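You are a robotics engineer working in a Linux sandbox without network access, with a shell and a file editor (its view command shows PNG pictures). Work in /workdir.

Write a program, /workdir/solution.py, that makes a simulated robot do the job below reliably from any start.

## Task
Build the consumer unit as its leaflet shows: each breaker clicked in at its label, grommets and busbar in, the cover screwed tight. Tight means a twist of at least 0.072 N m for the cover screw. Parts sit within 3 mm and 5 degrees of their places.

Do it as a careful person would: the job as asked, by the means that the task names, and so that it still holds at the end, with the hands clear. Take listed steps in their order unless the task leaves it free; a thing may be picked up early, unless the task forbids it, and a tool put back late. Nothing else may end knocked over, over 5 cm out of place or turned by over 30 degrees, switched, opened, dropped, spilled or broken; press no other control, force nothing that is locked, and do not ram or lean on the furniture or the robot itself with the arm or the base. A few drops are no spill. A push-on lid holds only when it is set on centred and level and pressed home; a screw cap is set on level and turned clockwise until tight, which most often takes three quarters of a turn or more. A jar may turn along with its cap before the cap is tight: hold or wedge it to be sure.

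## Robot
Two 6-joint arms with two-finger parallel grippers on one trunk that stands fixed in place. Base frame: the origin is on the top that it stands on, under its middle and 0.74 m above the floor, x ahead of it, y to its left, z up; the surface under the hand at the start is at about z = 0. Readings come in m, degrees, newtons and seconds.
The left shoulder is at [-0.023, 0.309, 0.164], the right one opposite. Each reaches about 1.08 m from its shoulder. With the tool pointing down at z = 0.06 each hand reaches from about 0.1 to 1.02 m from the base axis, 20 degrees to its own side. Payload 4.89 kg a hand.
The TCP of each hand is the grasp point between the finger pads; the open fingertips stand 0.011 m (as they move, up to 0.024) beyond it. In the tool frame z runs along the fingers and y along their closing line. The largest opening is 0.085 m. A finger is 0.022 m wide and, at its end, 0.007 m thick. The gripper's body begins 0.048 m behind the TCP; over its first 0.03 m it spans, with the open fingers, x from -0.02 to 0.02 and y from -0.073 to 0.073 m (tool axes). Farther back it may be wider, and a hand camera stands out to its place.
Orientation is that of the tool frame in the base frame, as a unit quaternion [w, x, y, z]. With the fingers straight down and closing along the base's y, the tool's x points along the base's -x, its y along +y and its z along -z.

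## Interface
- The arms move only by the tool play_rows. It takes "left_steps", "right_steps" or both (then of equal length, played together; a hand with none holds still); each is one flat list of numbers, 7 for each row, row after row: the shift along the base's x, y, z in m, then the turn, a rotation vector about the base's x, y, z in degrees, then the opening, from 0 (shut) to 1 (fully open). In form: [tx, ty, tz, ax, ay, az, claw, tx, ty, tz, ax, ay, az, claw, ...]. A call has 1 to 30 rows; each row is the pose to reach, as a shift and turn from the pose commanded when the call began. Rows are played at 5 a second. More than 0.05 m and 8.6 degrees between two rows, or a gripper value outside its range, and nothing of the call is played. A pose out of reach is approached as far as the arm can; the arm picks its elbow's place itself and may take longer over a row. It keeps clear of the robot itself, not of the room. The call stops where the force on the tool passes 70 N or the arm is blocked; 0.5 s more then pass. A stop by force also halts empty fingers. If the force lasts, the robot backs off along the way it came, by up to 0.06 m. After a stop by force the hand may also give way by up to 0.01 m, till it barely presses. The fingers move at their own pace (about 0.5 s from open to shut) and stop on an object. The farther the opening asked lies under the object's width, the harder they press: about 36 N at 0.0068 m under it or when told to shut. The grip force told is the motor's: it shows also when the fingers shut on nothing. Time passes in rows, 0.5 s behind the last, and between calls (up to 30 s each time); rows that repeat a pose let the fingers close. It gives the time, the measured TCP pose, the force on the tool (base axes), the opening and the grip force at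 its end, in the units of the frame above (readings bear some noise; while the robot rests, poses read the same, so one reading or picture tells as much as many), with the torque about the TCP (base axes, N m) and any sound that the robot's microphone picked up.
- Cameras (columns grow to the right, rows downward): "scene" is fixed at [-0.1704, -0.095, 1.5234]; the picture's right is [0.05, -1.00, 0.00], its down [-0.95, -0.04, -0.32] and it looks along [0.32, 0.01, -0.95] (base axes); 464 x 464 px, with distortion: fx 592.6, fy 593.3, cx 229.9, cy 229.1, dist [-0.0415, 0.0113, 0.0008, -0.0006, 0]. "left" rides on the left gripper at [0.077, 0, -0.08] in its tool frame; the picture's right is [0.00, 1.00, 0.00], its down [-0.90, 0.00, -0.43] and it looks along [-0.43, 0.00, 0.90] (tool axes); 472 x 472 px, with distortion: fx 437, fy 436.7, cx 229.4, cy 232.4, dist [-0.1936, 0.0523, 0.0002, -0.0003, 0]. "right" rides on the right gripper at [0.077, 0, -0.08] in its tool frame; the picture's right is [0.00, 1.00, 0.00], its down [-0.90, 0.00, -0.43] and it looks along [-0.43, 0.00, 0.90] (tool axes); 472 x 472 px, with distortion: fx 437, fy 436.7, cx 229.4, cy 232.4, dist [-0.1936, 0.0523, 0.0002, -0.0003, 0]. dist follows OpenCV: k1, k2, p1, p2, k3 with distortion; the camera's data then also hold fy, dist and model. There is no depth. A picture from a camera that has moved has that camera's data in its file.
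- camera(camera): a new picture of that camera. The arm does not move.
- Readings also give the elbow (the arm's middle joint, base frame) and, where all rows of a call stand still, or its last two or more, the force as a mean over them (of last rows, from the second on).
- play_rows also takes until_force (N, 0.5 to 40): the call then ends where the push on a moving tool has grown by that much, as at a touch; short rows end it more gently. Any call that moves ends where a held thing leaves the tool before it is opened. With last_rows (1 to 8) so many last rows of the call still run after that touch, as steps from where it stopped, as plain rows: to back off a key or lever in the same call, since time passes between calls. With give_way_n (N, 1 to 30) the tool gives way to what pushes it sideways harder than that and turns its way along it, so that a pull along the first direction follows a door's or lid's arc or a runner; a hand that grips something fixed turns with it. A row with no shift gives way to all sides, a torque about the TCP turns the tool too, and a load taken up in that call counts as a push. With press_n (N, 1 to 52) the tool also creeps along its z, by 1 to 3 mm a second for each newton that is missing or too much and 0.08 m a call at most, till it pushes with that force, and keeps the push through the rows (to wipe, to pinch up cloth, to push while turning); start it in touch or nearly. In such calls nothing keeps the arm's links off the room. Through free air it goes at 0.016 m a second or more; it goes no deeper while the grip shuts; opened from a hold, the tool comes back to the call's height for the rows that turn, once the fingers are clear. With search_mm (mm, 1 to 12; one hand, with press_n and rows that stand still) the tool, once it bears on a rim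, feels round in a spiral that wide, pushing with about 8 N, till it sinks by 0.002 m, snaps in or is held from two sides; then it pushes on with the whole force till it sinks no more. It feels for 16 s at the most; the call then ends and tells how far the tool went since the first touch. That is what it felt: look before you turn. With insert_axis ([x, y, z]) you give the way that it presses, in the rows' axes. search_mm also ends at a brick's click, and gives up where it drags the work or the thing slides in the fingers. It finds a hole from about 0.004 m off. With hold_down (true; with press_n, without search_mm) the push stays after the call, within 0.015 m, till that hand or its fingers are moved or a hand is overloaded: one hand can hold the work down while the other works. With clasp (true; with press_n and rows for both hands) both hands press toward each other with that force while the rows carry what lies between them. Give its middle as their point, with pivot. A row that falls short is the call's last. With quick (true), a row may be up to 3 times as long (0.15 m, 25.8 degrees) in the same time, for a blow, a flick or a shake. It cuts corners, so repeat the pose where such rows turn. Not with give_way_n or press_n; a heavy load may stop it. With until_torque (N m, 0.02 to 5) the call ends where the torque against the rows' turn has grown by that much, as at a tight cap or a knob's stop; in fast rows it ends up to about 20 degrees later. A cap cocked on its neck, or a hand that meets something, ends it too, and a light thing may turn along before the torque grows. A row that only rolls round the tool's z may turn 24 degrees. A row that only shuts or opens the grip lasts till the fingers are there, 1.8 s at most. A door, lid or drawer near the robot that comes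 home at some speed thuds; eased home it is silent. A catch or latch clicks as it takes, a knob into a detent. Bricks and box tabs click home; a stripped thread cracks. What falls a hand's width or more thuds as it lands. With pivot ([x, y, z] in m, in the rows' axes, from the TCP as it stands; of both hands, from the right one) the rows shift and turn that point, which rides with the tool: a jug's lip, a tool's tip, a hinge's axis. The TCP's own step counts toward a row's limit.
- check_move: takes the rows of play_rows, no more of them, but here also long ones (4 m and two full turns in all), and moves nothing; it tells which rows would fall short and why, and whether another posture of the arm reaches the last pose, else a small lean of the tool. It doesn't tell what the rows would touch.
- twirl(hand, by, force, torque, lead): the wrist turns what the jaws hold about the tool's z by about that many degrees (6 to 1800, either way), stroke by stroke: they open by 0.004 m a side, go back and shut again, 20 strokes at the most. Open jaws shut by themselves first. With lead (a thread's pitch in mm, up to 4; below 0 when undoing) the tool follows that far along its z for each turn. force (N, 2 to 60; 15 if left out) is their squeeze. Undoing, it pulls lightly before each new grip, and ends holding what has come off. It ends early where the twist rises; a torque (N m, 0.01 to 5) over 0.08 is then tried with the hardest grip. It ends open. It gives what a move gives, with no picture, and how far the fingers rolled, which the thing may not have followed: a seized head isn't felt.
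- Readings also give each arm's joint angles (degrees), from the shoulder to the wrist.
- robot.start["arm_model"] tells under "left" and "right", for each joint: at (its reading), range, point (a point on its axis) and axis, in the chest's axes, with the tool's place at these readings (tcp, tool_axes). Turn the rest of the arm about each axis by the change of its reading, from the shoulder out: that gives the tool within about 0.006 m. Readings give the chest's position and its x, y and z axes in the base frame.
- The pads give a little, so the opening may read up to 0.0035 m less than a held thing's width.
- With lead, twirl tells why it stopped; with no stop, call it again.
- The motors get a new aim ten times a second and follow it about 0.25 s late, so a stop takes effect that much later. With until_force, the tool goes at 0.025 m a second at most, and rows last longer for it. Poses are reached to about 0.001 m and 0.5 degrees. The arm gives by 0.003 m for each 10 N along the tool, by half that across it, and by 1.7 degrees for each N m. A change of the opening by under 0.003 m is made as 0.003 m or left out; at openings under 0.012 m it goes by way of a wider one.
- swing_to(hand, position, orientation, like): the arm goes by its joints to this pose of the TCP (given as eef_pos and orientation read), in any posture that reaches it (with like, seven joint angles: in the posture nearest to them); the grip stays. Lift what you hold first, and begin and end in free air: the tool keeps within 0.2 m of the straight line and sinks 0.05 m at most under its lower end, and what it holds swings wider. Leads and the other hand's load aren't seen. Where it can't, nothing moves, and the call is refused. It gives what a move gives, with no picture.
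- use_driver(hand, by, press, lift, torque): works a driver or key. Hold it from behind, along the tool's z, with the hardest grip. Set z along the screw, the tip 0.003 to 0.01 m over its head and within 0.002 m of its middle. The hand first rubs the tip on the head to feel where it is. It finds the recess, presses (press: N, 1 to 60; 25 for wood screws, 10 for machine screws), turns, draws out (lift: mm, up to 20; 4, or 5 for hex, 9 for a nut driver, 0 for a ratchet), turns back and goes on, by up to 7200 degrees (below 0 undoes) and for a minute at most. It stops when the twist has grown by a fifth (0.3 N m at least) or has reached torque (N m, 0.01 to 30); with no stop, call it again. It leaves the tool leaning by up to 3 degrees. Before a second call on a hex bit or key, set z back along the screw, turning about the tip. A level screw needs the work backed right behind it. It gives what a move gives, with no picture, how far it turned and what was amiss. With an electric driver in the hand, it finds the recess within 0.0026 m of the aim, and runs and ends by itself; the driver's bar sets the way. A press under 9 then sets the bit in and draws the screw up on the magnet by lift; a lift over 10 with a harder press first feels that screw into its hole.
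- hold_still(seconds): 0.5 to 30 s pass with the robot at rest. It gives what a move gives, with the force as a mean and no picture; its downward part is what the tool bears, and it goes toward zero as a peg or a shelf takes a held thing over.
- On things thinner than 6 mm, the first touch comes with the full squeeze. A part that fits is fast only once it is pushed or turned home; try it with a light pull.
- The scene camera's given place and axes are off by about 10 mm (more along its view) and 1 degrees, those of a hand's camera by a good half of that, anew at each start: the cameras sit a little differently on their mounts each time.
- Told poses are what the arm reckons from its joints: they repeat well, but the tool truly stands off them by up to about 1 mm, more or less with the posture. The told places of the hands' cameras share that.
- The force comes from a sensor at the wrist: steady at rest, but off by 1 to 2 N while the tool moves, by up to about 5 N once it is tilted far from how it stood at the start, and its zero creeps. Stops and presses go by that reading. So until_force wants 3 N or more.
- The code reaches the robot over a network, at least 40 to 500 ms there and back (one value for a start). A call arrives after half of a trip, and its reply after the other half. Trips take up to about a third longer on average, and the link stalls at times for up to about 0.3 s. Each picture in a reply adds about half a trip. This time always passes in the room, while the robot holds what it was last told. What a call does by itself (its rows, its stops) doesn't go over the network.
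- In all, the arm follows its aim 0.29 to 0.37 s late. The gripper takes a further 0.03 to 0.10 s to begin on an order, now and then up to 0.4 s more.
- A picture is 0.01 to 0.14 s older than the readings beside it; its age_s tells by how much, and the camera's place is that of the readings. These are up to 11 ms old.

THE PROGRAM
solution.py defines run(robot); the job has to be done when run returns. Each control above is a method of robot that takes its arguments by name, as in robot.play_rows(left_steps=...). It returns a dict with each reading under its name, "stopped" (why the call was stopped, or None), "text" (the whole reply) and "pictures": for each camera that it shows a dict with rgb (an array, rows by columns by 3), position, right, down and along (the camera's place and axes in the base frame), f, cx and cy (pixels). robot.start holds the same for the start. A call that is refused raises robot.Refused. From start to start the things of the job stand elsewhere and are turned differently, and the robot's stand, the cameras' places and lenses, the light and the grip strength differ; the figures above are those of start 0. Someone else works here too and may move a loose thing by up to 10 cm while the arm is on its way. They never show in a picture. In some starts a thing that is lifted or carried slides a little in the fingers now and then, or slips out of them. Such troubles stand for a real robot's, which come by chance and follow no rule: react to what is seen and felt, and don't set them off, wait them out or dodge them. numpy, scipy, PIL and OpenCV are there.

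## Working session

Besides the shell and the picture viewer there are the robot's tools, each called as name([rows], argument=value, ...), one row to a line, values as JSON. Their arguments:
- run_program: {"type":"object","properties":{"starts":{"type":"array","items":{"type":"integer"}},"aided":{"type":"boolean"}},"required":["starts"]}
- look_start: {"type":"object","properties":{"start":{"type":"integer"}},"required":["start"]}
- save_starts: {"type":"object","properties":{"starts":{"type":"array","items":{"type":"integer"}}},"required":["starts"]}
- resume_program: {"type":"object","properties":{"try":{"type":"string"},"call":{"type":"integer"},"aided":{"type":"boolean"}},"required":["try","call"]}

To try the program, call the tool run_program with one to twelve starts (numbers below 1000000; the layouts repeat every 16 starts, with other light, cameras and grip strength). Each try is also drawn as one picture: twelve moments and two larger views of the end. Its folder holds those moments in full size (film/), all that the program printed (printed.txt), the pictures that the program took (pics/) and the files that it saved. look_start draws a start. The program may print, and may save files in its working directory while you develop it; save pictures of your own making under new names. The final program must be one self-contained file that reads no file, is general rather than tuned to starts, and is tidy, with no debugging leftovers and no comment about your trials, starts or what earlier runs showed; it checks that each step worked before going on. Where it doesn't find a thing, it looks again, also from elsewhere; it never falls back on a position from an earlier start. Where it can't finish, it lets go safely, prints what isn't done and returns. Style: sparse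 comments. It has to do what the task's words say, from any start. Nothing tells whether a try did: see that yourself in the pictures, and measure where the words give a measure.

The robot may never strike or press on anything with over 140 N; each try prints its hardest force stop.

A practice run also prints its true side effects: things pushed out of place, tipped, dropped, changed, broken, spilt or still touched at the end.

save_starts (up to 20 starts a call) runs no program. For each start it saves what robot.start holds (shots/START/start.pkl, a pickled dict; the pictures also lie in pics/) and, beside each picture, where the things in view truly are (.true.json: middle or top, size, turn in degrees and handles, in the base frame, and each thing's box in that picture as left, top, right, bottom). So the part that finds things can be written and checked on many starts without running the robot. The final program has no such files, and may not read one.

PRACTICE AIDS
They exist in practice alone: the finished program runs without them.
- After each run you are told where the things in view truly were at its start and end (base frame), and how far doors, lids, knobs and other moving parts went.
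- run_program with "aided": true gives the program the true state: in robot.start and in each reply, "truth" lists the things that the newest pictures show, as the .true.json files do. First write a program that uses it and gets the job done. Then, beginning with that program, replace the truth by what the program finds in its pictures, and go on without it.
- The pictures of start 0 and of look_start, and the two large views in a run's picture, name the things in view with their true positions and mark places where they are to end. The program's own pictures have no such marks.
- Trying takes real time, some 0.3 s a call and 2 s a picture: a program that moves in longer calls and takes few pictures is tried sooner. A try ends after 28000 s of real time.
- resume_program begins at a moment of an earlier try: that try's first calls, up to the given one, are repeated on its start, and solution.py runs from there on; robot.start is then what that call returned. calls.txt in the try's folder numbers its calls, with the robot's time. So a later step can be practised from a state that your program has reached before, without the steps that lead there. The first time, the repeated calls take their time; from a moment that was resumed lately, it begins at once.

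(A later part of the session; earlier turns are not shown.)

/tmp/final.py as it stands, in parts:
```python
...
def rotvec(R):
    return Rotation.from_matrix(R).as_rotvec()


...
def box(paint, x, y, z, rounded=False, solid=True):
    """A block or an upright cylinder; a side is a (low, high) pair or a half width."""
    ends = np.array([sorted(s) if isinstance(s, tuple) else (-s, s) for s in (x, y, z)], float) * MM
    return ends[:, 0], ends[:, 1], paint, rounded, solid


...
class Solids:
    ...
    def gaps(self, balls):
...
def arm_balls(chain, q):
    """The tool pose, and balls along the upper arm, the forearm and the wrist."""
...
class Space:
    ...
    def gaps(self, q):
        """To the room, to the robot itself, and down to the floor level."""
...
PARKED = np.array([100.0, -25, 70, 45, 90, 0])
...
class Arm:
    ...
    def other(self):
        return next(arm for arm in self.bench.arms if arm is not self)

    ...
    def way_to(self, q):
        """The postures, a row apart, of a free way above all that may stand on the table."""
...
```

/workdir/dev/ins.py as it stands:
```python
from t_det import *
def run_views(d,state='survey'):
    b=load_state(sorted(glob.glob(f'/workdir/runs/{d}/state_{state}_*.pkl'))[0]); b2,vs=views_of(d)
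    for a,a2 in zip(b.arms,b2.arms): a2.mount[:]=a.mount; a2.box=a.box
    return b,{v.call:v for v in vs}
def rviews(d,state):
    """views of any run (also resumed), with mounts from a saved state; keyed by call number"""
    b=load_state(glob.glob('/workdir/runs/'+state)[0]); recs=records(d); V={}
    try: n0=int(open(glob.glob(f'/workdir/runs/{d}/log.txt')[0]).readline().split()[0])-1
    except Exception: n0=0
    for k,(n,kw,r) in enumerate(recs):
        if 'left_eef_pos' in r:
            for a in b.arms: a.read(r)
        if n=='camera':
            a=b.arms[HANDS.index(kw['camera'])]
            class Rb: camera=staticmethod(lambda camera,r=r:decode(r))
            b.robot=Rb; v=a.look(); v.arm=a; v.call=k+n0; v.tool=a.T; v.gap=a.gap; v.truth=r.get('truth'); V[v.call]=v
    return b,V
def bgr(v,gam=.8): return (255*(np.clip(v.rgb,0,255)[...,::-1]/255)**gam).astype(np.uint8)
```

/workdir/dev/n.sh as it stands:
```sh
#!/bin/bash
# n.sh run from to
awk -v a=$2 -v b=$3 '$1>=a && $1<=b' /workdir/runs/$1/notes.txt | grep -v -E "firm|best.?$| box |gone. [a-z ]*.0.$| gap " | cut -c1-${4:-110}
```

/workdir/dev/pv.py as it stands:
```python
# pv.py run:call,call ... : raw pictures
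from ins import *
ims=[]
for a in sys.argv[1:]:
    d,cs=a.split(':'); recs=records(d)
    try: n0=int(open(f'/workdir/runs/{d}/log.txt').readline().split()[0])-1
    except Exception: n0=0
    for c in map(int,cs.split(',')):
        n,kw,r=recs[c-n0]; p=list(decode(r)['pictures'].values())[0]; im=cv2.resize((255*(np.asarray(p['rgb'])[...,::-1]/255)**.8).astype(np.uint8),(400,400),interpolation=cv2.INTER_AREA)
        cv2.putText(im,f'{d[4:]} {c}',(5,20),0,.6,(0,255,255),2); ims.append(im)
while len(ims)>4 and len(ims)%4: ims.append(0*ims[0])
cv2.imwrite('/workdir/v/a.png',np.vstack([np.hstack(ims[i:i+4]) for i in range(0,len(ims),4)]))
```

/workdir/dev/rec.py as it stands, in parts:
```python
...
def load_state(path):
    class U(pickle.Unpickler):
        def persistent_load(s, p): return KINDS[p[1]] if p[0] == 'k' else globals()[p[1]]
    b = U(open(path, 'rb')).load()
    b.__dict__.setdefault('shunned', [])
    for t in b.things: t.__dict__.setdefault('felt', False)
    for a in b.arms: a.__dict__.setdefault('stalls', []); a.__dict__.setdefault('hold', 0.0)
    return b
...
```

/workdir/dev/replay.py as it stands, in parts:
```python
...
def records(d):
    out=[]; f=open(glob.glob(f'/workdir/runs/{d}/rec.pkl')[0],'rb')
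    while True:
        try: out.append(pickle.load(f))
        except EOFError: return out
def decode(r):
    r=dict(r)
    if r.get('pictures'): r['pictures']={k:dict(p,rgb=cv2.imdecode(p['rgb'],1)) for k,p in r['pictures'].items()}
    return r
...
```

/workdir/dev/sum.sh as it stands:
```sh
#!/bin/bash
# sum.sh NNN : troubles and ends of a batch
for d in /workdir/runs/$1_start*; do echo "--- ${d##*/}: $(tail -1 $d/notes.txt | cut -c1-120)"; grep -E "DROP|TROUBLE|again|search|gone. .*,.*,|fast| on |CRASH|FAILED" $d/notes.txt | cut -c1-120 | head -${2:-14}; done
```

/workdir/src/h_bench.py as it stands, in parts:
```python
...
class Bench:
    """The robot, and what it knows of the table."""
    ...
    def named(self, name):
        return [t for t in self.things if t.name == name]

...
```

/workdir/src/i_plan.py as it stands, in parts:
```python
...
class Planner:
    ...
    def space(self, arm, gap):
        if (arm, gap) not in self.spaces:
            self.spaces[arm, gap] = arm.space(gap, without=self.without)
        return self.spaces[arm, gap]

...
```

```bash
cd /workdir; dev/sum.sh 042 20; dev/n.sh 042_start91 50 240 130 | grep -v -E "locate|down|best"; cat runs/042_start94/log.txt | cut -c1-300; cat runs/042_start94/notes.txt
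```

```text
--- 042_start88: 467 == DONE 1200 974 110 373
323 TROUBLE the cover has moved
330 search 3 [] [0.42, 0.35, 0.01] [-0.0, 0.0, 1.0]
--- 042_start89: 482 == DONE 1301 1010 125 377
142 TROUBLE something is in the way of the earth leakage breaker
149 search 3 [] [0.16, -0.14, 0.02] [1.0, 0.0, -0.01]
185 TROUBLE the earth leakage breaker slipped
192 search 3 [] [0.12, 0.07, 0.04] [0.0, 0.0, 1.0]
--- 042_start90: 472 == DONE 1256 1000 115 366
--- 042_start91: 234 == FAILED grommet 1 no hand can get at the grommet
63 TROUBLE the grommet won't go all the way in
83 TROUBLE the grommet won't go all the way in
128 TROUBLE the grommet slipped
134 search 3 ['grommet'] [0.28, 0.18, 0.01] [0.0, -0.0, 1.0]
141 search 6 [] [0.32, 0.07, 0.03] [0.27, 0.95, 0.13]
149 TROUBLE the fingers missed the grommet
156 search 3 ['grommet'] [0.31, 0.07, 0.02] [0.24, 0.96, 0.17]
162 search 6 [] [0.31, 0.08, 0.03] [-0.41, -0.91, 0.1]
170 TROUBLE the grommet slipped
172 again the grommet slipped
182 search 3 ['grommet'] [0.35, 0.13, 0.0] [-0.0, 1.0, -0.0]
189 search 6 [] [0.31, 0.08, 0.03] [-0.43, -0.9, 0.07]
197 TROUBLE stopped in row 2 (right hand): the force on the tool changed by as much as was asked; the 
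207 search 3 ['grommet'] [0.31, 0.08, 0.03] [-0.45, -0.88, 0.17]
213 search 6 [] [0.31, 0.08, 0.03] [-0.45, 0.89, -0.03]
221 TROUBLE stopped in row 2 (left hand): the force on the tool changed by as much as was asked; the c
222 again the grommet slipped
224 again the grommet slipped
234 search 3 [] [0.3, 0.09, 0.01] [-0.36, 0.93, 0.03]
234 == FAILED grommet 1 no hand can get at the grommet
--- 042_start92: 453 == DONE 1162 977 117 383
323 search [0.79, 1.53, 0.19] [0.3, 0.3, -1.7]
387 TROUBLE the screw has moved
402 search 3 [] [0.15, 0.28, 0.0] [-0.98, 0.0, 0.18]
--- 042_start93: 563 == DONE 1534 1164 140 376
79 search [-0.23, -1.57, -2.18] [0.1, 0.4, 0.6]
136 TROUBLE the main switch slipped
143 search 3 [] [0.4, -0.42, 0.04] [-0.0, 0.0, 1.0]
303 search [-2.3, -1.0, 5.3] [0.4, 0.0, -0.1]
346 search [-1.0, 2.6, 4.6] [1.6, -1.2, 2.1]
352 search [0.0, -2.6, 4.2] [1.2, 0.5, 2.2]
358 search [2.2, 0.1, 4.0] [-1.1, 0.7, 0.1]
364 search [2.5, 5.1, 4.6] [-2.6, -0.8, 0.5]
365 TROUBLE the cover won't go in
381 TROUBLE the cover slipped
387 search 3 [] [0.41, 0.23, 0.02] [-0.03, -0.0, 1.0]
401 search [0.63, -1.5, -0.34] [0.0, -0.2, -2.2]
445 TROUBLE the fingers missed the screw
--- 042_start94: 1 == FAILED finding the parts the box is nowhere to be seen
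1 == FAILED finding the parts the box is nowhere to be seen
--- 042_start99: 506 == DONE 1388 1059 118 378
135 search 3 [] [0.18, -0.35, 0.02] [-1.0, -0.0, -0.01]
264 search [0.64, 0.12, 1.99] [0.9, 0.2, -0.5]
337 search [1.35, -0.54, -0.94] [0.0, 0.1, 0.5]
59 in hand 0.55 [1.71, 0.94, 0.14] [0.15, 1.74, 0.46]
61 touch [-0.1, 0.6, 3.8] [-0.2, 0.4, 0.2]
63 press [0.0, 0.5, 3.3] [0.8, -1.1, 3.1] 
63 TROUBLE the grommet won't go all the way in
66 in hand 0.72 [-2.05, -0.88, 1.8] [0.07, -2.45, -0.55]
68 set [0.28, 0.12, 1.76]
70 plan grommet left True 0.26 1.0
79 in hand 0.57 [1.38, 1.23, 0.12] [-0.04, 1.34, 0.18]
81 touch [0.2, 0.1, 3.2] [0.0, -0.3, 0.1]
83 press [0.39, -0.06, 2.94] [-1.1, 1.1, 5.0] 
83 TROUBLE the grommet won't go all the way in
86 in hand 0.71 [-1.22, -1.15, 0.21] [0.12, -2.62, -0.15]
88 set [-0.05, 0.19, 2.75]
90 plan grommet right False -0.38 0.71
100 in hand 0.43 [0.32, -0.01, 0.03] [0.07, 0.29, 0.06]
102 set [-0.09, 0.1, -0.27]
104 plan grommet left False -0.45 0.71
115 in hand 0.53 [-0.51, 0.65, 0.35] [-0.03, -1.03, 0.1]
117 set [0.35, 0.23, 2.53]
119 plan grommet left True 0.26 1.0
128 TROUBLE the grommet slipped
134 search 3 ['grommet'] [0.28, 0.18, 0.01] [0.0, -0.0, 1.0]
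141 search 6 [] [0.32, 0.07, 0.03] [0.27, 0.95, 0.13]
141 plan grommet left False 12.39 0.94
149 TROUBLE the fingers missed the grommet
156 search 3 ['grommet'] [0.31, 0.07, 0.02] [0.24, 0.96, 0.17]
162 search 6 [] [0.31, 0.08, 0.03] [-0.41, -0.91, 0.1]
162 plan grommet left False 35.04 0.83
170 TROUBLE the grommet slipped
172 again the grommet slipped
182 search 3 ['grommet'] [0.35, 0.13, 0.0] [-0.0, 1.0, -0.0]
189 search 6 [] [0.31, 0.08, 0.03] [-0.43, -0.9, 0.07]
189 plan grommet right False 34.24 0.99
197 TROUBLE stopped in row 2 (right hand): the force on the tool changed by as much as was asked; the 
207 search 3 ['grommet'] [0.31, 0.08, 0.03] [-0.45, -0.88, 0.17]
213 search 6 [] [0.31, 0.08, 0.03] [-0.45, 0.89, -0.03]
213 plan grommet left False 35.45 0.98
221 TROUBLE stopped in row 2 (left hand): the force on the tool changed by as much as was asked; the c
222 again the grommet slipped
224 again the grommet slipped
234 search 3 [] [0.3, 0.09, 0.01] [-0.36, 0.93, 0.03]
234 == FAILED grommet 1 no hand can get at the grommet
1 35.4 play_rows left 24 {} [-0.1064, 0.2487, 0.5844] [0.2, -0.4, 0.2] 0.0851 
0 == 0 finding the parts 0 0
1 == FAILED finding the parts the box is nowhere to be seen
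```

```bash
cd /workdir/dev; export OMP_NUM_THREADS=1 OPENBLAS_NUM_THREADS=1; cat > t_x.py <<'E'
from ins import *
np.set_printoptions(suppress=True,precision=3,linewidth=170)
class Rb: pass
for d in ['042_start94','039_start78','034_start62']:
    r=Rb(); r.start=decode(records(d)[0][2]); b=Bench(r)
    for a in b.arms:
        sp=a.space(floor=b.floor,other=a.other.q)
        print(d,a.name,a.q,a.T[:3,3],sp.gaps(a.q),sp.gaps(PARKED))
        T,upper,fore,wrist=arm_balls(a.chain,a.q)
        t=time.time()
        try: print(len(a.way_to(PARKED)),time.time()-t)
        except Trouble as e: print(e,time.time()-t)
R=records('042_start91')
for c in (0,55,56,57,58,70,72,73,74,75,119,120,121,122,123,124,125,126,127):
    r=R[c][2]
    g=[(t['centre'],t.get('tilt')) for t in r.get('truth') or [] if 'grom' in t['name']]
    if g: print(c,g)
E
python3 t_x.py; grep -E "^(12[4-9]) " ../runs/042_start91/log.txt | cut -c1-200; ../dev/n.sh 042_start91 50 62
```

```text
042_start94 left [39.7 20.2 70.6 90.7 90.  39.7] [ 0.466 -0.09   0.316] [0.18  0.102 0.034] [0.371 0.088 0.213]
23 0.0782008171081543
042_start94 right [140.9 -83.1  98.1  15.   90.  140.9] [ 0.147 -0.663  0.352] [ 0.256  0.068 -0.121] [0.371 0.088 0.213]
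there is no free way for the right arm 3.603761672973633
039_start78 left [37.5  3.4 84.  87.5 90.  37.6] [ 0.389 -0.001  0.364] [0.258 0.101 0.083] [0.371 0.088 0.213]
20 0.06894207000732422
039_start78 right [-88.7  33.5  55.3  88.8  90.  -88.7] [ 0.211 -1.143  0.284] [0.383 0.101 0.004] [0.371 0.088 0.213]
49 0.20146703720092773
034_start62 left [42.2  9.2 82.3 91.6 90.  42.3] [ 0.385 -0.056  0.331] [0.261 0.102 0.05 ] [0.371 0.088 0.213]
20 0.08952546119689941
034_start62 right [-88.8  33.1  60.8  93.9  90.  -88.9] [ 0.209 -1.14   0.251] [ 0.383  0.103 -0.03 ] [0.371 0.088 0.213]
45 0.20868825912475586
0 [([0.047, 0.107, 0.015], 0), ([0.147, 0.28, 0.015], 0), ([0.147, 0.209, 0.015], 0)]
55 [([0.047, 0.107, 0.015], 0), ([0.147, 0.28, 0.015], 0), ([0.147, 0.209, 0.015], 0)]
56 [([0.048, 0.108, 0.015], 1), ([0.147, 0.28, 0.015], 0), ([0.147, 0.209, 0.015], 0)]
57 [([0.049, 0.108, 0.123], 0), ([0.147, 0.28, 0.015], 0), ([0.147, 0.209, 0.015], 0)]
58 [([0.429, 0.044, 0.125], 0), ([0.147, 0.28, 0.015], 0), ([0.147, 0.209, 0.015], 0)]
70 [([0.119, 0.108, 0.015], 0), ([0.147, 0.28, 0.015], 0), ([0.147, 0.209, 0.015], 0)]
72 [([0.119, 0.108, 0.015], 0), ([0.147, 0.28, 0.015], 0), ([0.147, 0.209, 0.015], 0)]
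73 [([0.119, 0.108, 0.015], 0), ([0.147, 0.28, 0.015], 0), ([0.147, 0.209, 0.015], 0)]
74 [([0.119, 0.108, 0.015], 0), ([0.147, 0.28, 0.015], 0), ([0.147, 0.209, 0.015], 0)]
75 [([0.119, 0.108, 0.015], 0), ([0.147, 0.28, 0.015], 0), ([0.147, 0.209, 0.015], 0)]
126 [([0.116, 0.106, 0.015], 180), ([0.147, 0.28, 0.015], 0), ([0.147, 0.209, 0.015], 0)]
127 [([0.116, 0.106, 0.127], 180), ([0.147, 0.28, 0.015], 0), ([0.147, 0.209, 0.015], 0)]
124 405.0 play_rows left 14 {'until_force': 6} [0.1168, 0.1062, 0.039] [-0.3, 0.3, 0.2] 0.025 
125 405.0 camera left 0 {'camera': 'left'}    taken
126 407.7 play_rows left 3 {} [0.1168, 0.1061, 0.039] [-0.3, -0.4, 0.3] 0.0093 
127 413.5 play_rows left 13 {'until_force': 20} [0.1164, 0.1063, 0.1505] [-0.9, -0.7, -0.9] 0.009 
128 417.5 play_rows left 18 {} [0.3721, 0.0404, 0.1597] [-0.2, -0.4, -0.9] 0.0 heard: thud | stopped in row 15 (left hand): the held thing left the tool; the commanded pose is now the measured one
129 419.4 play_rows left 3 {} [0.363, 0.0748, 0.2258] [-0.7, -0.2, -1.3] 0.0851 
52 locate grommet 0.77 [0.19, 0.49, -0.09] 0.25 
55 locate grommet 0.7 [0.16, -0.43, 0.06] 0.15 
55 down [0.19, 0.61, -0.08] 0.29
59 in hand 0.55 [1.71, 0.94, 0.14] [0.15, 1.74, 0.46]
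61 touch [-0.1, 0.6, 3.8] [-0.2, 0.4, 0.2]
```

```bash
cd /workdir/dev; export OMP_NUM_THREADS=1 OPENBLAS_NUM_THREADS=1; cat > t_x.py <<'E'
from ins import *
np.set_printoptions(suppress=True,precision=4,linewidth=170)
R=records('042_start91')
for c in (58,60,61,62,63,64,78,80,81,82,83,84):
    r=R[c][2]
    g=[(t['centre'],t.get('tilt'),t['yaw'],t['foot_top_z']) for t in r.get('truth') or [] if 'grom' in t['name']]
    print(c,R[c][0],{k:v for k,v in R[c][1].items() if 'steps' not in k},r['left_eef_pos'],r['left_ft_force'],g[:1])
E
python3 t_x.py; python3 pv.py 042_start91:55,59,66,79; ls ../shots | tr '\n' ' '
```

```text
58 play_rows {} [0.429, 0.044, 0.1511] [0.4, 0.5, -1.8] [([0.429, 0.044, 0.125], 0, 90.0, [0.109, 0.14])]
60 play_rows {'until_force': 5} [0.4291, 0.0451, 0.1255] [-0.2, -0.7, 0.1] [([0.429, 0.045, 0.099], 1, 91.0, [0.083, 0.115])]
61 play_rows {'until_force': 5} [0.4285, 0.0457, 0.0943] [-0.2, 0.4, 0.2] [([0.429, 0.045, 0.068], 2, 90.0, [0.052, 0.084])]
62 play_rows {'press_n': 24, 'insert_axis': [0, 0, -1]} [0.4288, 0.0452, 0.0936] [-5.1, 2.2, 24.1] [([0.429, 0.045, 0.067], 1, 90.0, [0.052, 0.083])]
63 play_rows {} [0.4286, 0.0456, 0.0938] [0.8, -1.1, 3.1] [([0.429, 0.045, 0.068], 1, 90.0, [0.052, 0.083])]
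64 play_rows {'until_force': 30} [0.4278, 0.0439, 0.15] [-0.1, -0.2, -1.0] [([0.427, 0.044, 0.123], 1, 90.0, [0.108, 0.139])]
78 play_rows {} [0.4294, 0.0447, 0.1502] [-0.7, -0.2, -0.6] [([0.429, 0.046, 0.124], 0, 90.0, [0.109, 0.14])]
80 play_rows {'until_force': 5} [0.4289, 0.0446, 0.126] [-0.9, -0.2, -1.1] [([0.429, 0.045, 0.1], 2, 90.0, [0.084, 0.116])]
81 play_rows {'until_force': 5} [0.4287, 0.0446, 0.0934] [0.0, -0.3, 0.1] [([0.429, 0.045, 0.068], 1, 90.0, [0.052, 0.083])]
82 play_rows {'press_n': 24, 'insert_axis': [0, 0, -1]} [0.4289, 0.0443, 0.0929] [-5.2, 2.3, 23.4] [([0.429, 0.045, 0.067], 1, 90.0, [0.052, 0.083])]
83 play_rows {} [0.4289, 0.0444, 0.0931] [-1.1, 1.1, 5.0] [([0.429, 0.045, 0.067], 1, 90.0, [0.052, 0.083])]
84 play_rows {'until_force': 30} [0.4286, 0.0445, 0.1481] [0.0, -0.4, -1.1] [([0.428, 0.045, 0.122], 1, 90.0, [0.107, 0.138])]
0 1 10 11 12 13 14 15 2 3 4 5 6 7 8 9 
```

View /workdir/v/a.png

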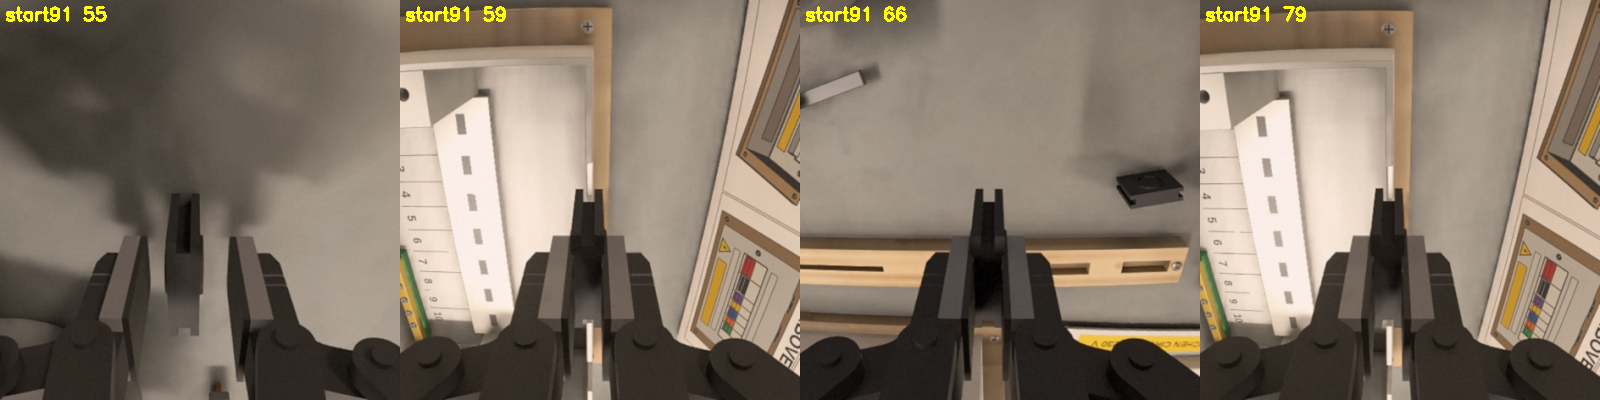

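save_starts(starts=[510,526,542,558,574,590,606,622,500,501,502,503,504,505,506,507,508,509,511,512])

```text
shots/510: start.pkl, pics/000_scene.true.json, pics/000_right.true.json, pics/000_left.true.json
shots/526: start.pkl, pics/000_scene.true.json, pics/000_right.true.json, pics/000_left.true.json
shots/542: start.pkl, pics/000_scene.true.json, pics/000_right.true.json, pics/000_left.true.json
shots/558: start.pkl, pics/000_scene.true.json, pics/000_right.true.json, pics/000_left.true.json
shots/574: start.pkl, pics/000_scene.true.json, pics/000_right.true.json, pics/000_left.true.json
shots/590: start.pkl, pics/000_scene.true.json, pics/000_right.true.json, pics/000_left.true.json
shots/606: start.pkl, pics/000_scene.true.json, pics/000_right.true.json, pics/000_left.true.json
shots/622: start.pkl, pics/000_scene.true.json, pics/000_right.true.json, pics/000_left.true.json
shots/500: start.pkl, pics/000_scene.true.json, pics/000_right.true.json, pics/000_left.true.json
shots/501: start.pkl, pics/000_scene.true.json, pics/000_right.true.json, pics/000_left.true.json
shots/502: start.pkl, pics/000_scene.true.json, pics/000_right.true.json, pics/000_left.true.json
shots/503: start.pkl, pics/000_scene.true.json, pics/000_right.true.json, pics/000_left.true.json
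shots/504: start.pkl, pics/000_scene.true.json, pics/000_right.true.json, pics/000_left.true.json
shots/505: start.pkl, pics/000_scene.true.json, pics/000_right.true.json, pics/000_left.true.json
shots/506: start.pkl, pics/000_scene.true.json, pics/000_right.true.json, pics/000_left.true.json
shots/507: start.pkl, pics/000_scene.true.json, pics/000_right.true.json, pics/000_left.true.json
shots/508: start.pkl, pics/000_scene.true.json, pics/000_right.true.json, pics/000_left.true.json
shots/509: start.pkl, pics/000_scene.true.json, pics/000_right.true.json, pics/000_left.true.json
shots/511: start.pkl, pics/000_scene.true.json, pics/000_right.true.json, pics/000_left.true.json
shots/512: start.pkl, pics/000_scene.true.json, pics/000_right.true.json, pics/000_left.true.json
```

```bash
cd /workdir/dev; export OMP_NUM_THREADS=1 OPENBLAS_NUM_THREADS=1; grep -E "^(5[3-7]|7[3-7]|6[78]) " ../runs/042_start91/log.txt | cut -c1-140; grep -E "^(59|66|79|86) " ../runs/042_start91/notes.txt; cat > t_x.py <<'E'
from ins import *
np.set_printoptions(suppress=True,precision=4,linewidth=170)
b=load_state(glob.glob('/workdir/runs/042_start91/state_00*')[0])
print(b.named('grommet')[0].T, [a.box[2] for a in b.arms], b.box.T[2])
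for a in b.arms: print(a.mount[:3,3],np.degrees(rotvec(a.mount[:3,:3])))
E
python3 t_x.py; cd ../runs; for d in 039_* 040_* 042_*; do echo -n "${d:9} "; awk '/== [123] grommet/{on=1} /== 4/{on=0} on && / press /{printf "%s ", $5}' $d/notes.txt; echo; done | paste - - -; sed -n 60,235p ../src/c_view.py
```

```text
53 153.5 play_rows left 5 {'until_force': 20} [0.0483, 0.107, 0.0984] [-0.1, 0.0, -0.6] 0.025 
54 157.3 play_rows left 13 {'until_force': 6} [0.0485, 0.1075, 0.0385] [0.1, -0.2, -0.8] 0.025 
55 157.3 camera left 0 {'camera': 'left'}    taken
56 160.1 play_rows left 3 {} [0.0485, 0.1076, 0.0385] [-0.3, -0.3, -1.2] 0.009 
57 166.0 play_rows left 13 {'until_force': 20} [0.0487, 0.1077, 0.1499] [-0.4, -0.4, -1.5] 0.009 
67 195.3 play_rows left 21 {'until_force': 5} [0.1198, 0.1081, 0.0533] [-0.4, 0.3, 0.0] 0.009 
68 199.0 play_rows left 30 {'until_force': 3} [0.1199, 0.1082, 0.0423] [0.6, -0.6, -1.3] 0.009 stopped in row 14 (left hand): the force on t
73 213.3 play_rows left 5 {'until_force': 20} [0.1198, 0.1078, 0.0982] [-0.1, 0.4, -1.0] 0.025 
74 217.0 play_rows left 13 {'until_force': 6} [0.1196, 0.1083, 0.0384] [0.1, -0.7, 0.3] 0.025 
75 217.0 camera left 0 {'camera': 'left'}    taken
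76 219.8 play_rows left 3 {} [0.1196, 0.1082, 0.0385] [-0.3, -0.1, 0.8] 0.009 
77 225.6 play_rows left 13 {'until_force': 20} [0.1194, 0.1084, 0.1504] [-0.3, -0.7, 0.0] 0.009 
59    firm 0.55 slid 0.55 [1.58, 0.92, 1.4]
59 in hand 0.55 [1.71, 0.94, 0.14] [0.15, 1.74, 0.46]
59 box 0.71 259.8 [-0.17, 0.26, -0.14]
66    firm 0.66 slid 0.72 [-2.05, -0.88, 1.8]
66 in hand 0.72 [-2.05, -0.88, 1.8] [0.07, -2.45, -0.55]
79    firm 0.57 slid 0.59 [1.15, 1.23, 0.81]
79 in hand 0.57 [1.38, 1.23, 0.12] [-0.04, 1.34, 0.18]
79 box 0.73 244.8 [-0.02, 0.23, -0.38]
86    firm 0.71 slid 0.75 [-1.85, -1.16, 1.49]
86 in hand 0.71 [-1.22, -1.15, 0.21] [0.12, -2.62, -0.15]
[[ 0.2429  0.97    0.0061  0.0479]
 [-0.97    0.2429  0.0004  0.1067]
 [-0.0011 -0.0061  1.     -0.0001]
 [ 0.      0.      0.      1.    ]] [array([-0.0006, -0.0011,  1.    ,  0.0004]), array([-0.0015, -0.0011,  1.    ,  0.0001])] [-0.0011 -0.0011  1.      0.0002]
[0.0015 0.003  0.0108] [-0.8751  0.1607 -0.1705]
[-0.0005  0.0014  0.003 ] [ 0.1078  0.1323 -0.1634]
73 -0.38] -1.65] -0.6] 	74 0.66] 0.19] 	75 -0.03] 0.39] -0.16] 
76 -2.14] -0.64] -0.52] 	77 0.0] 0.1] -0.36] 	78 -1.43] -0.51] -1.62] 
79 0.29] -0.04] 0.08] 	80 0.45] -0.17] 0.59] 	81 -0.43] -0.96] 0.0] 
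82 0.21] -1.94] -0.79] 	83 -2.07] -1.6] -1.13] 	84 -1.49] 14.1] 6.9] -1.43] -1.13] 
85 -1.13] -0.14] -1.63] 	86 -0.75] -0.59] -1.45] 	87 -0.27] 2.44] 6.8] -0.87] 
96 0.46] 0.48] 0.21] 	88 -0.17] 0.1] 0.59] 	89 -1.31] -1.04] -0.6] 
90 -0.08] 0.23] 0.98] 	91 3.3] 2.94] 	92 -0.28] 0.2] 0.07] 
93 -1.62] -2.28] -1.08] 	94 	99 0.18] 0.6] 0.37] 
        if not free.any():
            break
        back = inv(thing.T)
        source = carry(back, eye)
        rays = carry(back, points[free]) - source
        radius = np.linalg.norm(thing.shape.bounds[1] - thing.shape.centre)
        if np.linalg.norm(np.cross(unit(rays), thing.shape.centre - source), axis=1).min() < radius:
            free[free] = thing.shape.cast(source, rays)[0] > 1 - 0.5 * MM / np.linalg.norm(rays, axis=1)
    return free


class Edges:
    """The edges of a shape that a view should show, and the steps in the picture near them."""

    def __init__(self, shape, T, view, others=()):
        self.view = view
        eye = carry(inv(T), view.T[:3, 3])
        P, along = shape.outline(eye)
        keep = view.sees(carry(T, P), others)
        P, along = P[keep], along[keep]
        across = np.cross(unit(P - eye), along)
        far = np.linalg.norm(P - eye, axis=1)
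        keep = (shape.cast(eye, P - eye)[0] > 1 - 0.4 * MM / far) & (np.linalg.norm(across, axis=1) > 0.25)
        P, along = P[keep], along[keep]
        pixel = unit(across[keep]) * far[keep, None] / view.f[0]
        pieces, faces = [], []
        for offset in (-2.2, -0.6, 0.6, 2.2):
            _, piece, axis = shape.cast(eye, P + offset * pixel - eye)
            pieces.append(piece)
            faces.append(np.where(piece < 0, -1, 3 * shape.paint[piece] + axis))
        lone = (faces[0] == faces[1]) & (faces[2] == faces[3])
        change = (shape.colour[pieces[2]] - shape.colour[pieces[1]]) * ((pieces[1] >= 0) & (pieces[2] >= 0))[:, None]
        plain = faces[1] == faces[2]
        self.P, self.along, self.pixel = P[lone], along[lone], pixel[lone]
        self.change = (unit(change) * (np.linalg.norm(change, axis=1) > 150)[:, None])[lone]
        self.weight = np.where(plain, 0.4, 1.0)[lone]

    def __len__(self):
        return len(self.P)

    def search(self, T, reach):
        view, P = self.view, carry(T, self.P)
        self.uv = view.project(P)
        along = unit(view.project(carry(T, self.P + 0.2 * MM * self.along)) - self.uv)
        normal = np.c_[-along[:, 1], along[:, 0]]
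        side = view.project(carry(T, self.P + self.pixel)) - self.uv
        self.normal = normal * np.where((normal * side).sum(1) < 0, -1, 1)[:, None]
        s = np.arange(-reach - 1.25, reach + 1.3, 0.5)
        grid = self.uv[:, None] + s[:, None] * self.normal[:, None]
        profile = sum(view.sample(grid + k * along[:, None]) for k in (-1.2, 0, 1.2)) / 3
        slope = (profile[:, 3:] - profile[:, :-3]) / 1.5
        signed = np.maximum((slope * self.change[:, None]).sum(-1), 0)
        g = np.where(self.change.any(1)[:, None], signed, np.linalg.norm(slope, axis=-1))
        a, b, c = g[:, :-2], g[:, 1:-1], g[:, 2:]
        peak = (b >= a) & (b > c)
        self.at = s[2:-3] + 0.25 + 0.25 * (a - c) / np.where(peak, a - 2 * b + c, -np.inf)
        b = b * peak
        self.strength = b ** 2 / (b ** 2 + (2.5 * view.grain) ** 2 + 0.1 * b.max(1, keepdims=True) ** 2)
        return self

    def pin(self, T):
        """Keeps only the steps that lie on the edges in this pose."""
        self.search(T, 2)
        miss, good, _, _ = self.match(T, 1.6)
        self.at, self.strength = miss[:, None], (good / self.weight)[:, None]
        return self

    def match(self, T, width):
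        """Misses in pixels, their weights, the points, and how the misses change as the points move."""
        P = carry(T, self.P)
        uv = self.view.project(P)
        miss = self.at - ((uv - self.uv) * self.normal).sum(1)[:, None]
        good = self.strength / (1 + (miss / width) ** 2) ** 2
        n, best = np.arange(len(P)), good.argmax(1)
        slope = np.stack([((self.view.project(P + 1e-5 * e) - uv) * self.normal).sum(1) for e in (X, Y, Z)], 1)
        return miss[n, best], good[n, best] * self.weight, P, slope / 1e-5


def nudge(T, x, pivot, axes):
    R = from_rotvec(axes @ x[3:])
    return pose(pivot + R @ (T[:3, 3] - pivot) + axes @ x[:3], R @ T[:3, :3])


def twist_rows(P, slope, pivot, axes):
    return np.c_[slope @ axes, np.cross(P - pivot, slope) @ axes]


def spread(mm, deg):
    return np.r_[np.multiply(mm, MM), np.radians(deg)]


ON_TABLE, TILTED = spread((20, 20, 1.0), (0.4, 0.4, 20)), spread((8, 8, 5), (8, 8, 8))


def fit(shape, T0, views, sigma=ON_TABLE, axes=np.eye(3), reaches=(6, 4, 2.5, 2), others=(), pivot=None, slack=0.7):
    """The pose near T0 at which the shape's edges lie on the pictures', the share that do, and their count.

    Each picture may have been taken some slack (mm) off its told place."""
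    pivot = carry(T0, shape.centre) if pivot is None else pivot
    views = [v for v in views if v.frames(carry(T0, shape.corners))]
    sigma = np.r_[sigma, np.full(3 * len(views), slack * MM + 1e-6)]
    x, T, seen = np.zeros(len(sigma)), T0, []

    def shown(i):
        return pose(x[6 + 3 * i:9 + 3 * i]) @ T

    for k, reach in enumerate(reaches):
        if k % 2 == 0:
            seen = [(i, e) for i, e in enumerate(Edges(shape, T, v, others) for v in views) if len(e)]
        for i, e in seen:
            e.search(shown(i), reach)
        for width in (0.8, 0.55, 0.4):
            H, b = np.diag(sigma ** -2.0), -x / sigma ** 2
            for i, e in seen:
                miss, w, P, slope = e.match(shown(i), width * reach)
                J, own = np.c_[twist_rows(P, slope, pivot + axes @ x[:3], axes), slope], np.r_[:6, 6 + 3 * i:9 + 3 * i]
                H[np.ix_(own, own)] += J.T @ (J * w[:, None])
                b[own] += J.T @ (miss * w)
            x = x + np.linalg.solve(H, b)
            T = nudge(T0, x[:6], pivot, axes)
    count = sum(e.weight.sum() for _, e in seen)
    return T, sum(e.match(shown(i), 1.6)[1].sum() for i, e in seen) / max(count, 1), count


def pixels(shape, T, view, others):
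    """Colours on and around the shape; the paint (-1 around it) and the face's axis at each, and their area."""
    uv = view.project(carry(T, shape.corners))
    low, high = np.maximum(uv.min(0) - 8, 2), np.minimum(uv.max(0) + 8, view.size - 3)
    if (high - low < 10).any():
        return np.zeros((0, 3)), np.zeros(0), np.zeros(0), 0
    step = max(1, math.sqrt((high - low).prod() / 3000))
    uv = np.stack(np.meshgrid(*(np.arange(a, b, step) for a, b in zip(low, high))), -1).reshape(-1, 2)
    eye, rays = view.T[:3, 3], view.rays(uv)
    depth, piece, axis = shape.cast(carry(inv(T), eye), rays @ T[:3, :3])
    depth = np.where(piece < 0, np.linalg.norm(carry(T, shape.centre) - eye), depth)
    clear = view.sees(eye + rays * depth[:, None], others)
    return view.sample(uv)[clear, 0], np.where(piece < 0, -1, shape.paint[piece])[clear], axis[clear], step ** 2


def tones(shape, T, views, others):
    """The colour that each paint shows on the shape's upper faces, per picture."""
    found = []
    for view in views:
        colours, paint, axis, area = pixels(shape, T, view, others)
        upper = {name: colours[(paint == k) & (axis == np.abs(T[2, :3]).argmax())] for k, name in enumerate(PAINT)}
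        found.append({name: np.median(seen, 0) + 1 for name, seen in upper.items() if len(seen) * area >= 20})
    return found


def off_colour(shape, T, views, others):
    """For a white, grey or black shape, the share of it that shows otherwise."""
    name, wrong = list(PAINT)[shape.paint[0]], [np.zeros(1)]
    for view in views if name in ("white", "grey", "black") else ():
        colours, paint, _, _ = pixels(shape, T, view, others)
        ratio = np.log((colours[paint == shape.paint[0]] + 8) / (view.usual + 8))
        tinted = np.linalg.norm(ratio[:, [0, 2]] - ratio[:, [1]], axis=1) > 0.2
        wrong.append(tinted | ((ratio.mean(1) > -0.1) & (name == "black")))
    return np.concatenate(wrong).mean()


def contrast(seen, a, b):
    """The log ratio of two paints' colours; None where no picture shows both."""
    ratios = [np.log(t[a] / t[b]) for t in seen if a in t and b in t]
    return np.median(ratios, 0) if ratios else None


def tint(ratio):
    hue = ratio - ratio.mean()
    return np.r_[hue / max(0.3, np.linalg.norm(hue)), 0.5 * np.clip(ratio.mean(), -1.5, 0)]


def unlikeness(ratio, paint):
    """How far a colour, given as a log ratio to white, is from a paint."""
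    if ratio is None:
        return 1.0
    return float(np.linalg.norm(tint(ratio) - tint(0.6 * np.log(np.divide(PAINT[paint], PAINT["white"])))))
```

```bash
cd /workdir/dev; export OMP_NUM_THREADS=1 OPENBLAS_NUM_THREADS=1; cd ../runs; for d in 039_* 040_* 042_*; do awk '/== [123] grommet/{on=1} /== 4/{on=0} on && / seated /{printf "%s ", $7}' $d/notes.txt; done; echo; cd ../dev; ../dev/n.sh 042_start91 141 222 130 | grep -v best; grep -E "^(14[6-9]|16[7-9]|170|171|172|19[4-7]|21[8-9]|22[0-2]) " ../runs/042_start91/log.txt | cut -c1-125;  python3 pv.py 042_start91:141,145,148,162,165,168,195,219
```

```text
-0.42] -0.53] -0.08] -0.7] 0.12] -1.03] -0.32] -0.33] -0.65] -0.4] 0.28] -0.46] -0.46] -0.18] -0.24] 0.03] -0.57] -0.57] -0.23] -0.07] -1.17] -0.38] -0.57] -0.07] -0.43] 0.06] 0.4] -0.31] 0.13] -0.86] -0.65] -0.33] -0.7] 0.21] -0.63] -0.05] -0.5] -0.49] 0.45] -0.62] -0.6] 0.29] -1.19] -0.03] 0.09] -0.2] -0.13] -0.11] -0.54] 0.05] -0.15] -0.63] -1.06] 0.04] 0.08] 0.15] -0.8] -0.67] -0.17] -0.87] -0.5] 0.14] 0.02] -0.34] -0.28] 
141 search 6 [] [0.32, 0.07, 0.03] [0.27, 0.95, 0.13]
141 plan grommet left False 12.39 0.94
144 locate grommet 0.62 [-0.22, -0.4, -0.05] 0.67 
147 locate grommet 0.47 [-0.02, 0.07, -0.26] 0.45 
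147 down [0.19, -0.37, 0.18] 0.38
149 TROUBLE the fingers missed the grommet
156 search 3 ['grommet'] [0.31, 0.07, 0.02] [0.24, 0.96, 0.17]
162 search 6 [] [0.31, 0.08, 0.03] [-0.41, -0.91, 0.1]
162 plan grommet left False 35.04 0.83
165 locate grommet 0.81 [0.19, -0.01, 0.0] 0.49 
168 locate grommet 0.0 [0.0, 0.0, 0.0] 0.0 hidden
168 down [-0.11, 0.27, -0.39] 0.38
170 TROUBLE the grommet slipped
172 again the grommet slipped
182 search 3 ['grommet'] [0.35, 0.13, 0.0] [-0.0, 1.0, -0.0]
189 search 6 [] [0.31, 0.08, 0.03] [-0.43, -0.9, 0.07]
189 plan grommet right False 34.24 0.99
192 locate grommet 0.68 [-0.97, 0.29, 0.09] 0.0186 
195 locate grommet 0.0 [0.0, 0.0, 0.0] 0.0 hidden
195 down [0.31, 0.31, -0.03] 0.23
197 TROUBLE stopped in row 2 (right hand): the force on the tool changed by as much as was asked; the 
207 search 3 ['grommet'] [0.31, 0.08, 0.03] [-0.45, -0.88, 0.17]
213 search 6 [] [0.31, 0.08, 0.03] [-0.45, 0.89, -0.03]
213 plan grommet left False 35.45 0.98
216 locate grommet 0.74 [-1.63, -1.0, 0.0] 0.41 
219 locate grommet 0.0 [0.0, 0.0, 0.0] 0.0 hidden
219 down [-0.19, -0.27, -0.43] 0.31
221 TROUBLE stopped in row 2 (left hand): the force on the tool changed by as much as was asked; the c
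222 again the grommet slipped
146 492.9 play_rows left 14 {'until_force': 6} [0.3187, 0.061, 0.0554] [-0.3, 0.7, -1.2] 0.0371 
147 492.9 camera left 0 {'camera': 'left'}    taken
148 496.1 play_rows left 3 {} [0.3191, 0.0604, 0.0565] [0.3, -1.1, 1.3] 0.0 
149 498.0 play_rows left 3 {} [0.3183, 0.0614, 0.0554] [-0.3, 0.0, -1.3] 0.0368 
167 573.1 play_rows left 14 {'until_force': 6} [0.3201, 0.0954, 0.0487] [-0.9, 0.0, -1.1] 0.0483 
168 573.1 camera left 0 {'camera': 'left'}    taken
169 575.8 play_rows left 3 {} [0.3203, 0.0991, 0.0493] [-3.2, 14.8, -0.8] 0.032 
170 577.4 play_rows left 11 {'until_force': 20} [0.32, 0.1007, 0.0518] [-3.7, 6.8, 6.9] 0.0256 stopped in row 2 (left hand): 
171 579.2 play_rows left 10 {'until_force': 30} [0.3198, 0.1004, 0.0529] [-2.9, -1.3, 3.8] 0.0221 stopped in row 2 (left hand
172 581.0 play_rows left 8 {'until_force': 30} [0.3197, 0.1003, 0.0534] [-1.9, -2.4, -0.6] 0.0195 stopped in row 2 (left hand
194 669.1 play_rows right 13 {'until_force': 6} [0.3275, 0.0877, 0.0435] [0.2, -0.9, 0.6] 0.0515 
195 669.1 camera right 0 {'camera': 'right'}    taken
196 676.4 play_rows right 3 {} [0.3282, 0.0867, 0.0438] [3.0, -1.9, 0.7] 0.0352 
197 678.0 play_rows right 11 {'until_force': 20} [0.3284, 0.0869, 0.044] [1.7, -0.6, -1.2] 0.0349 stopped in row 2 (right han
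218 761.6 play_rows left 14 {'until_force': 6} [0.2919, 0.0849, 0.0544] [-0.6, 0.0, -0.4] 0.0442 
219 761.6 camera left 0 {'camera': 'left'}    taken
220 768.9 play_rows left 3 {} [0.2908, 0.0875, 0.0552] [-4.8, 8.9, 1.0] 0.0381 
221 770.5 play_rows left 11 {'until_force': 20} [0.2904, 0.0882, 0.0569] [-4.6, 7.9, 3.7] 0.0368 stopped in row 2 (left hand)
222 772.3 play_rows left 10 {'until_force': 30} [0.2902, 0.0923, 0.0598] [-1.4, 13.4, 6.1] 0.0288 stopped in row 2 (left handTraceback (most recent call last):
  File "/workdir/dev/pv.py", line 9, in <module>
    n,kw,r=recs[c-n0]; p=list(decode(r)['pictures'].values())[0]; im=cv2.resize((255*(np.asarray(p['rgb'])[...,::-1]/255)**.8).astype(np.uint8),(400,400),interpolation=cv2.INTER_AREA)
                         ~~~~~~~~~~~~~~~~~~~~~~~~~~~~~~~~~~~~^^^
IndexError: list index out of range
```

View /workdir/v/a.png

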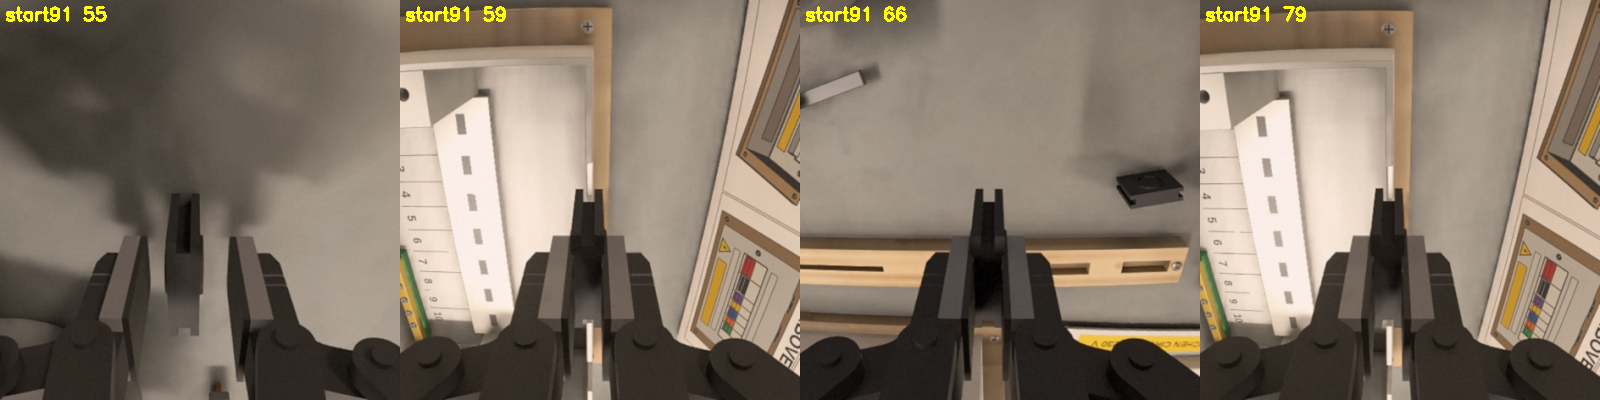

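```bash
cd /workdir/dev; export OMP_NUM_THREADS=1 OPENBLAS_NUM_THREADS=1; sed -i "s/        n,kw,r=recs\[c-n0\];/        c=min((k+n0 for k,x in enumerate(recs) if x[0]=='camera'),key=lambda k:abs(k-c+.1)); n,kw,r=recs[c-n0];/" pv.py; python3 pv.py 042_start91:141,144,147,162,165,168,195,219
```

```text
(no output)
```

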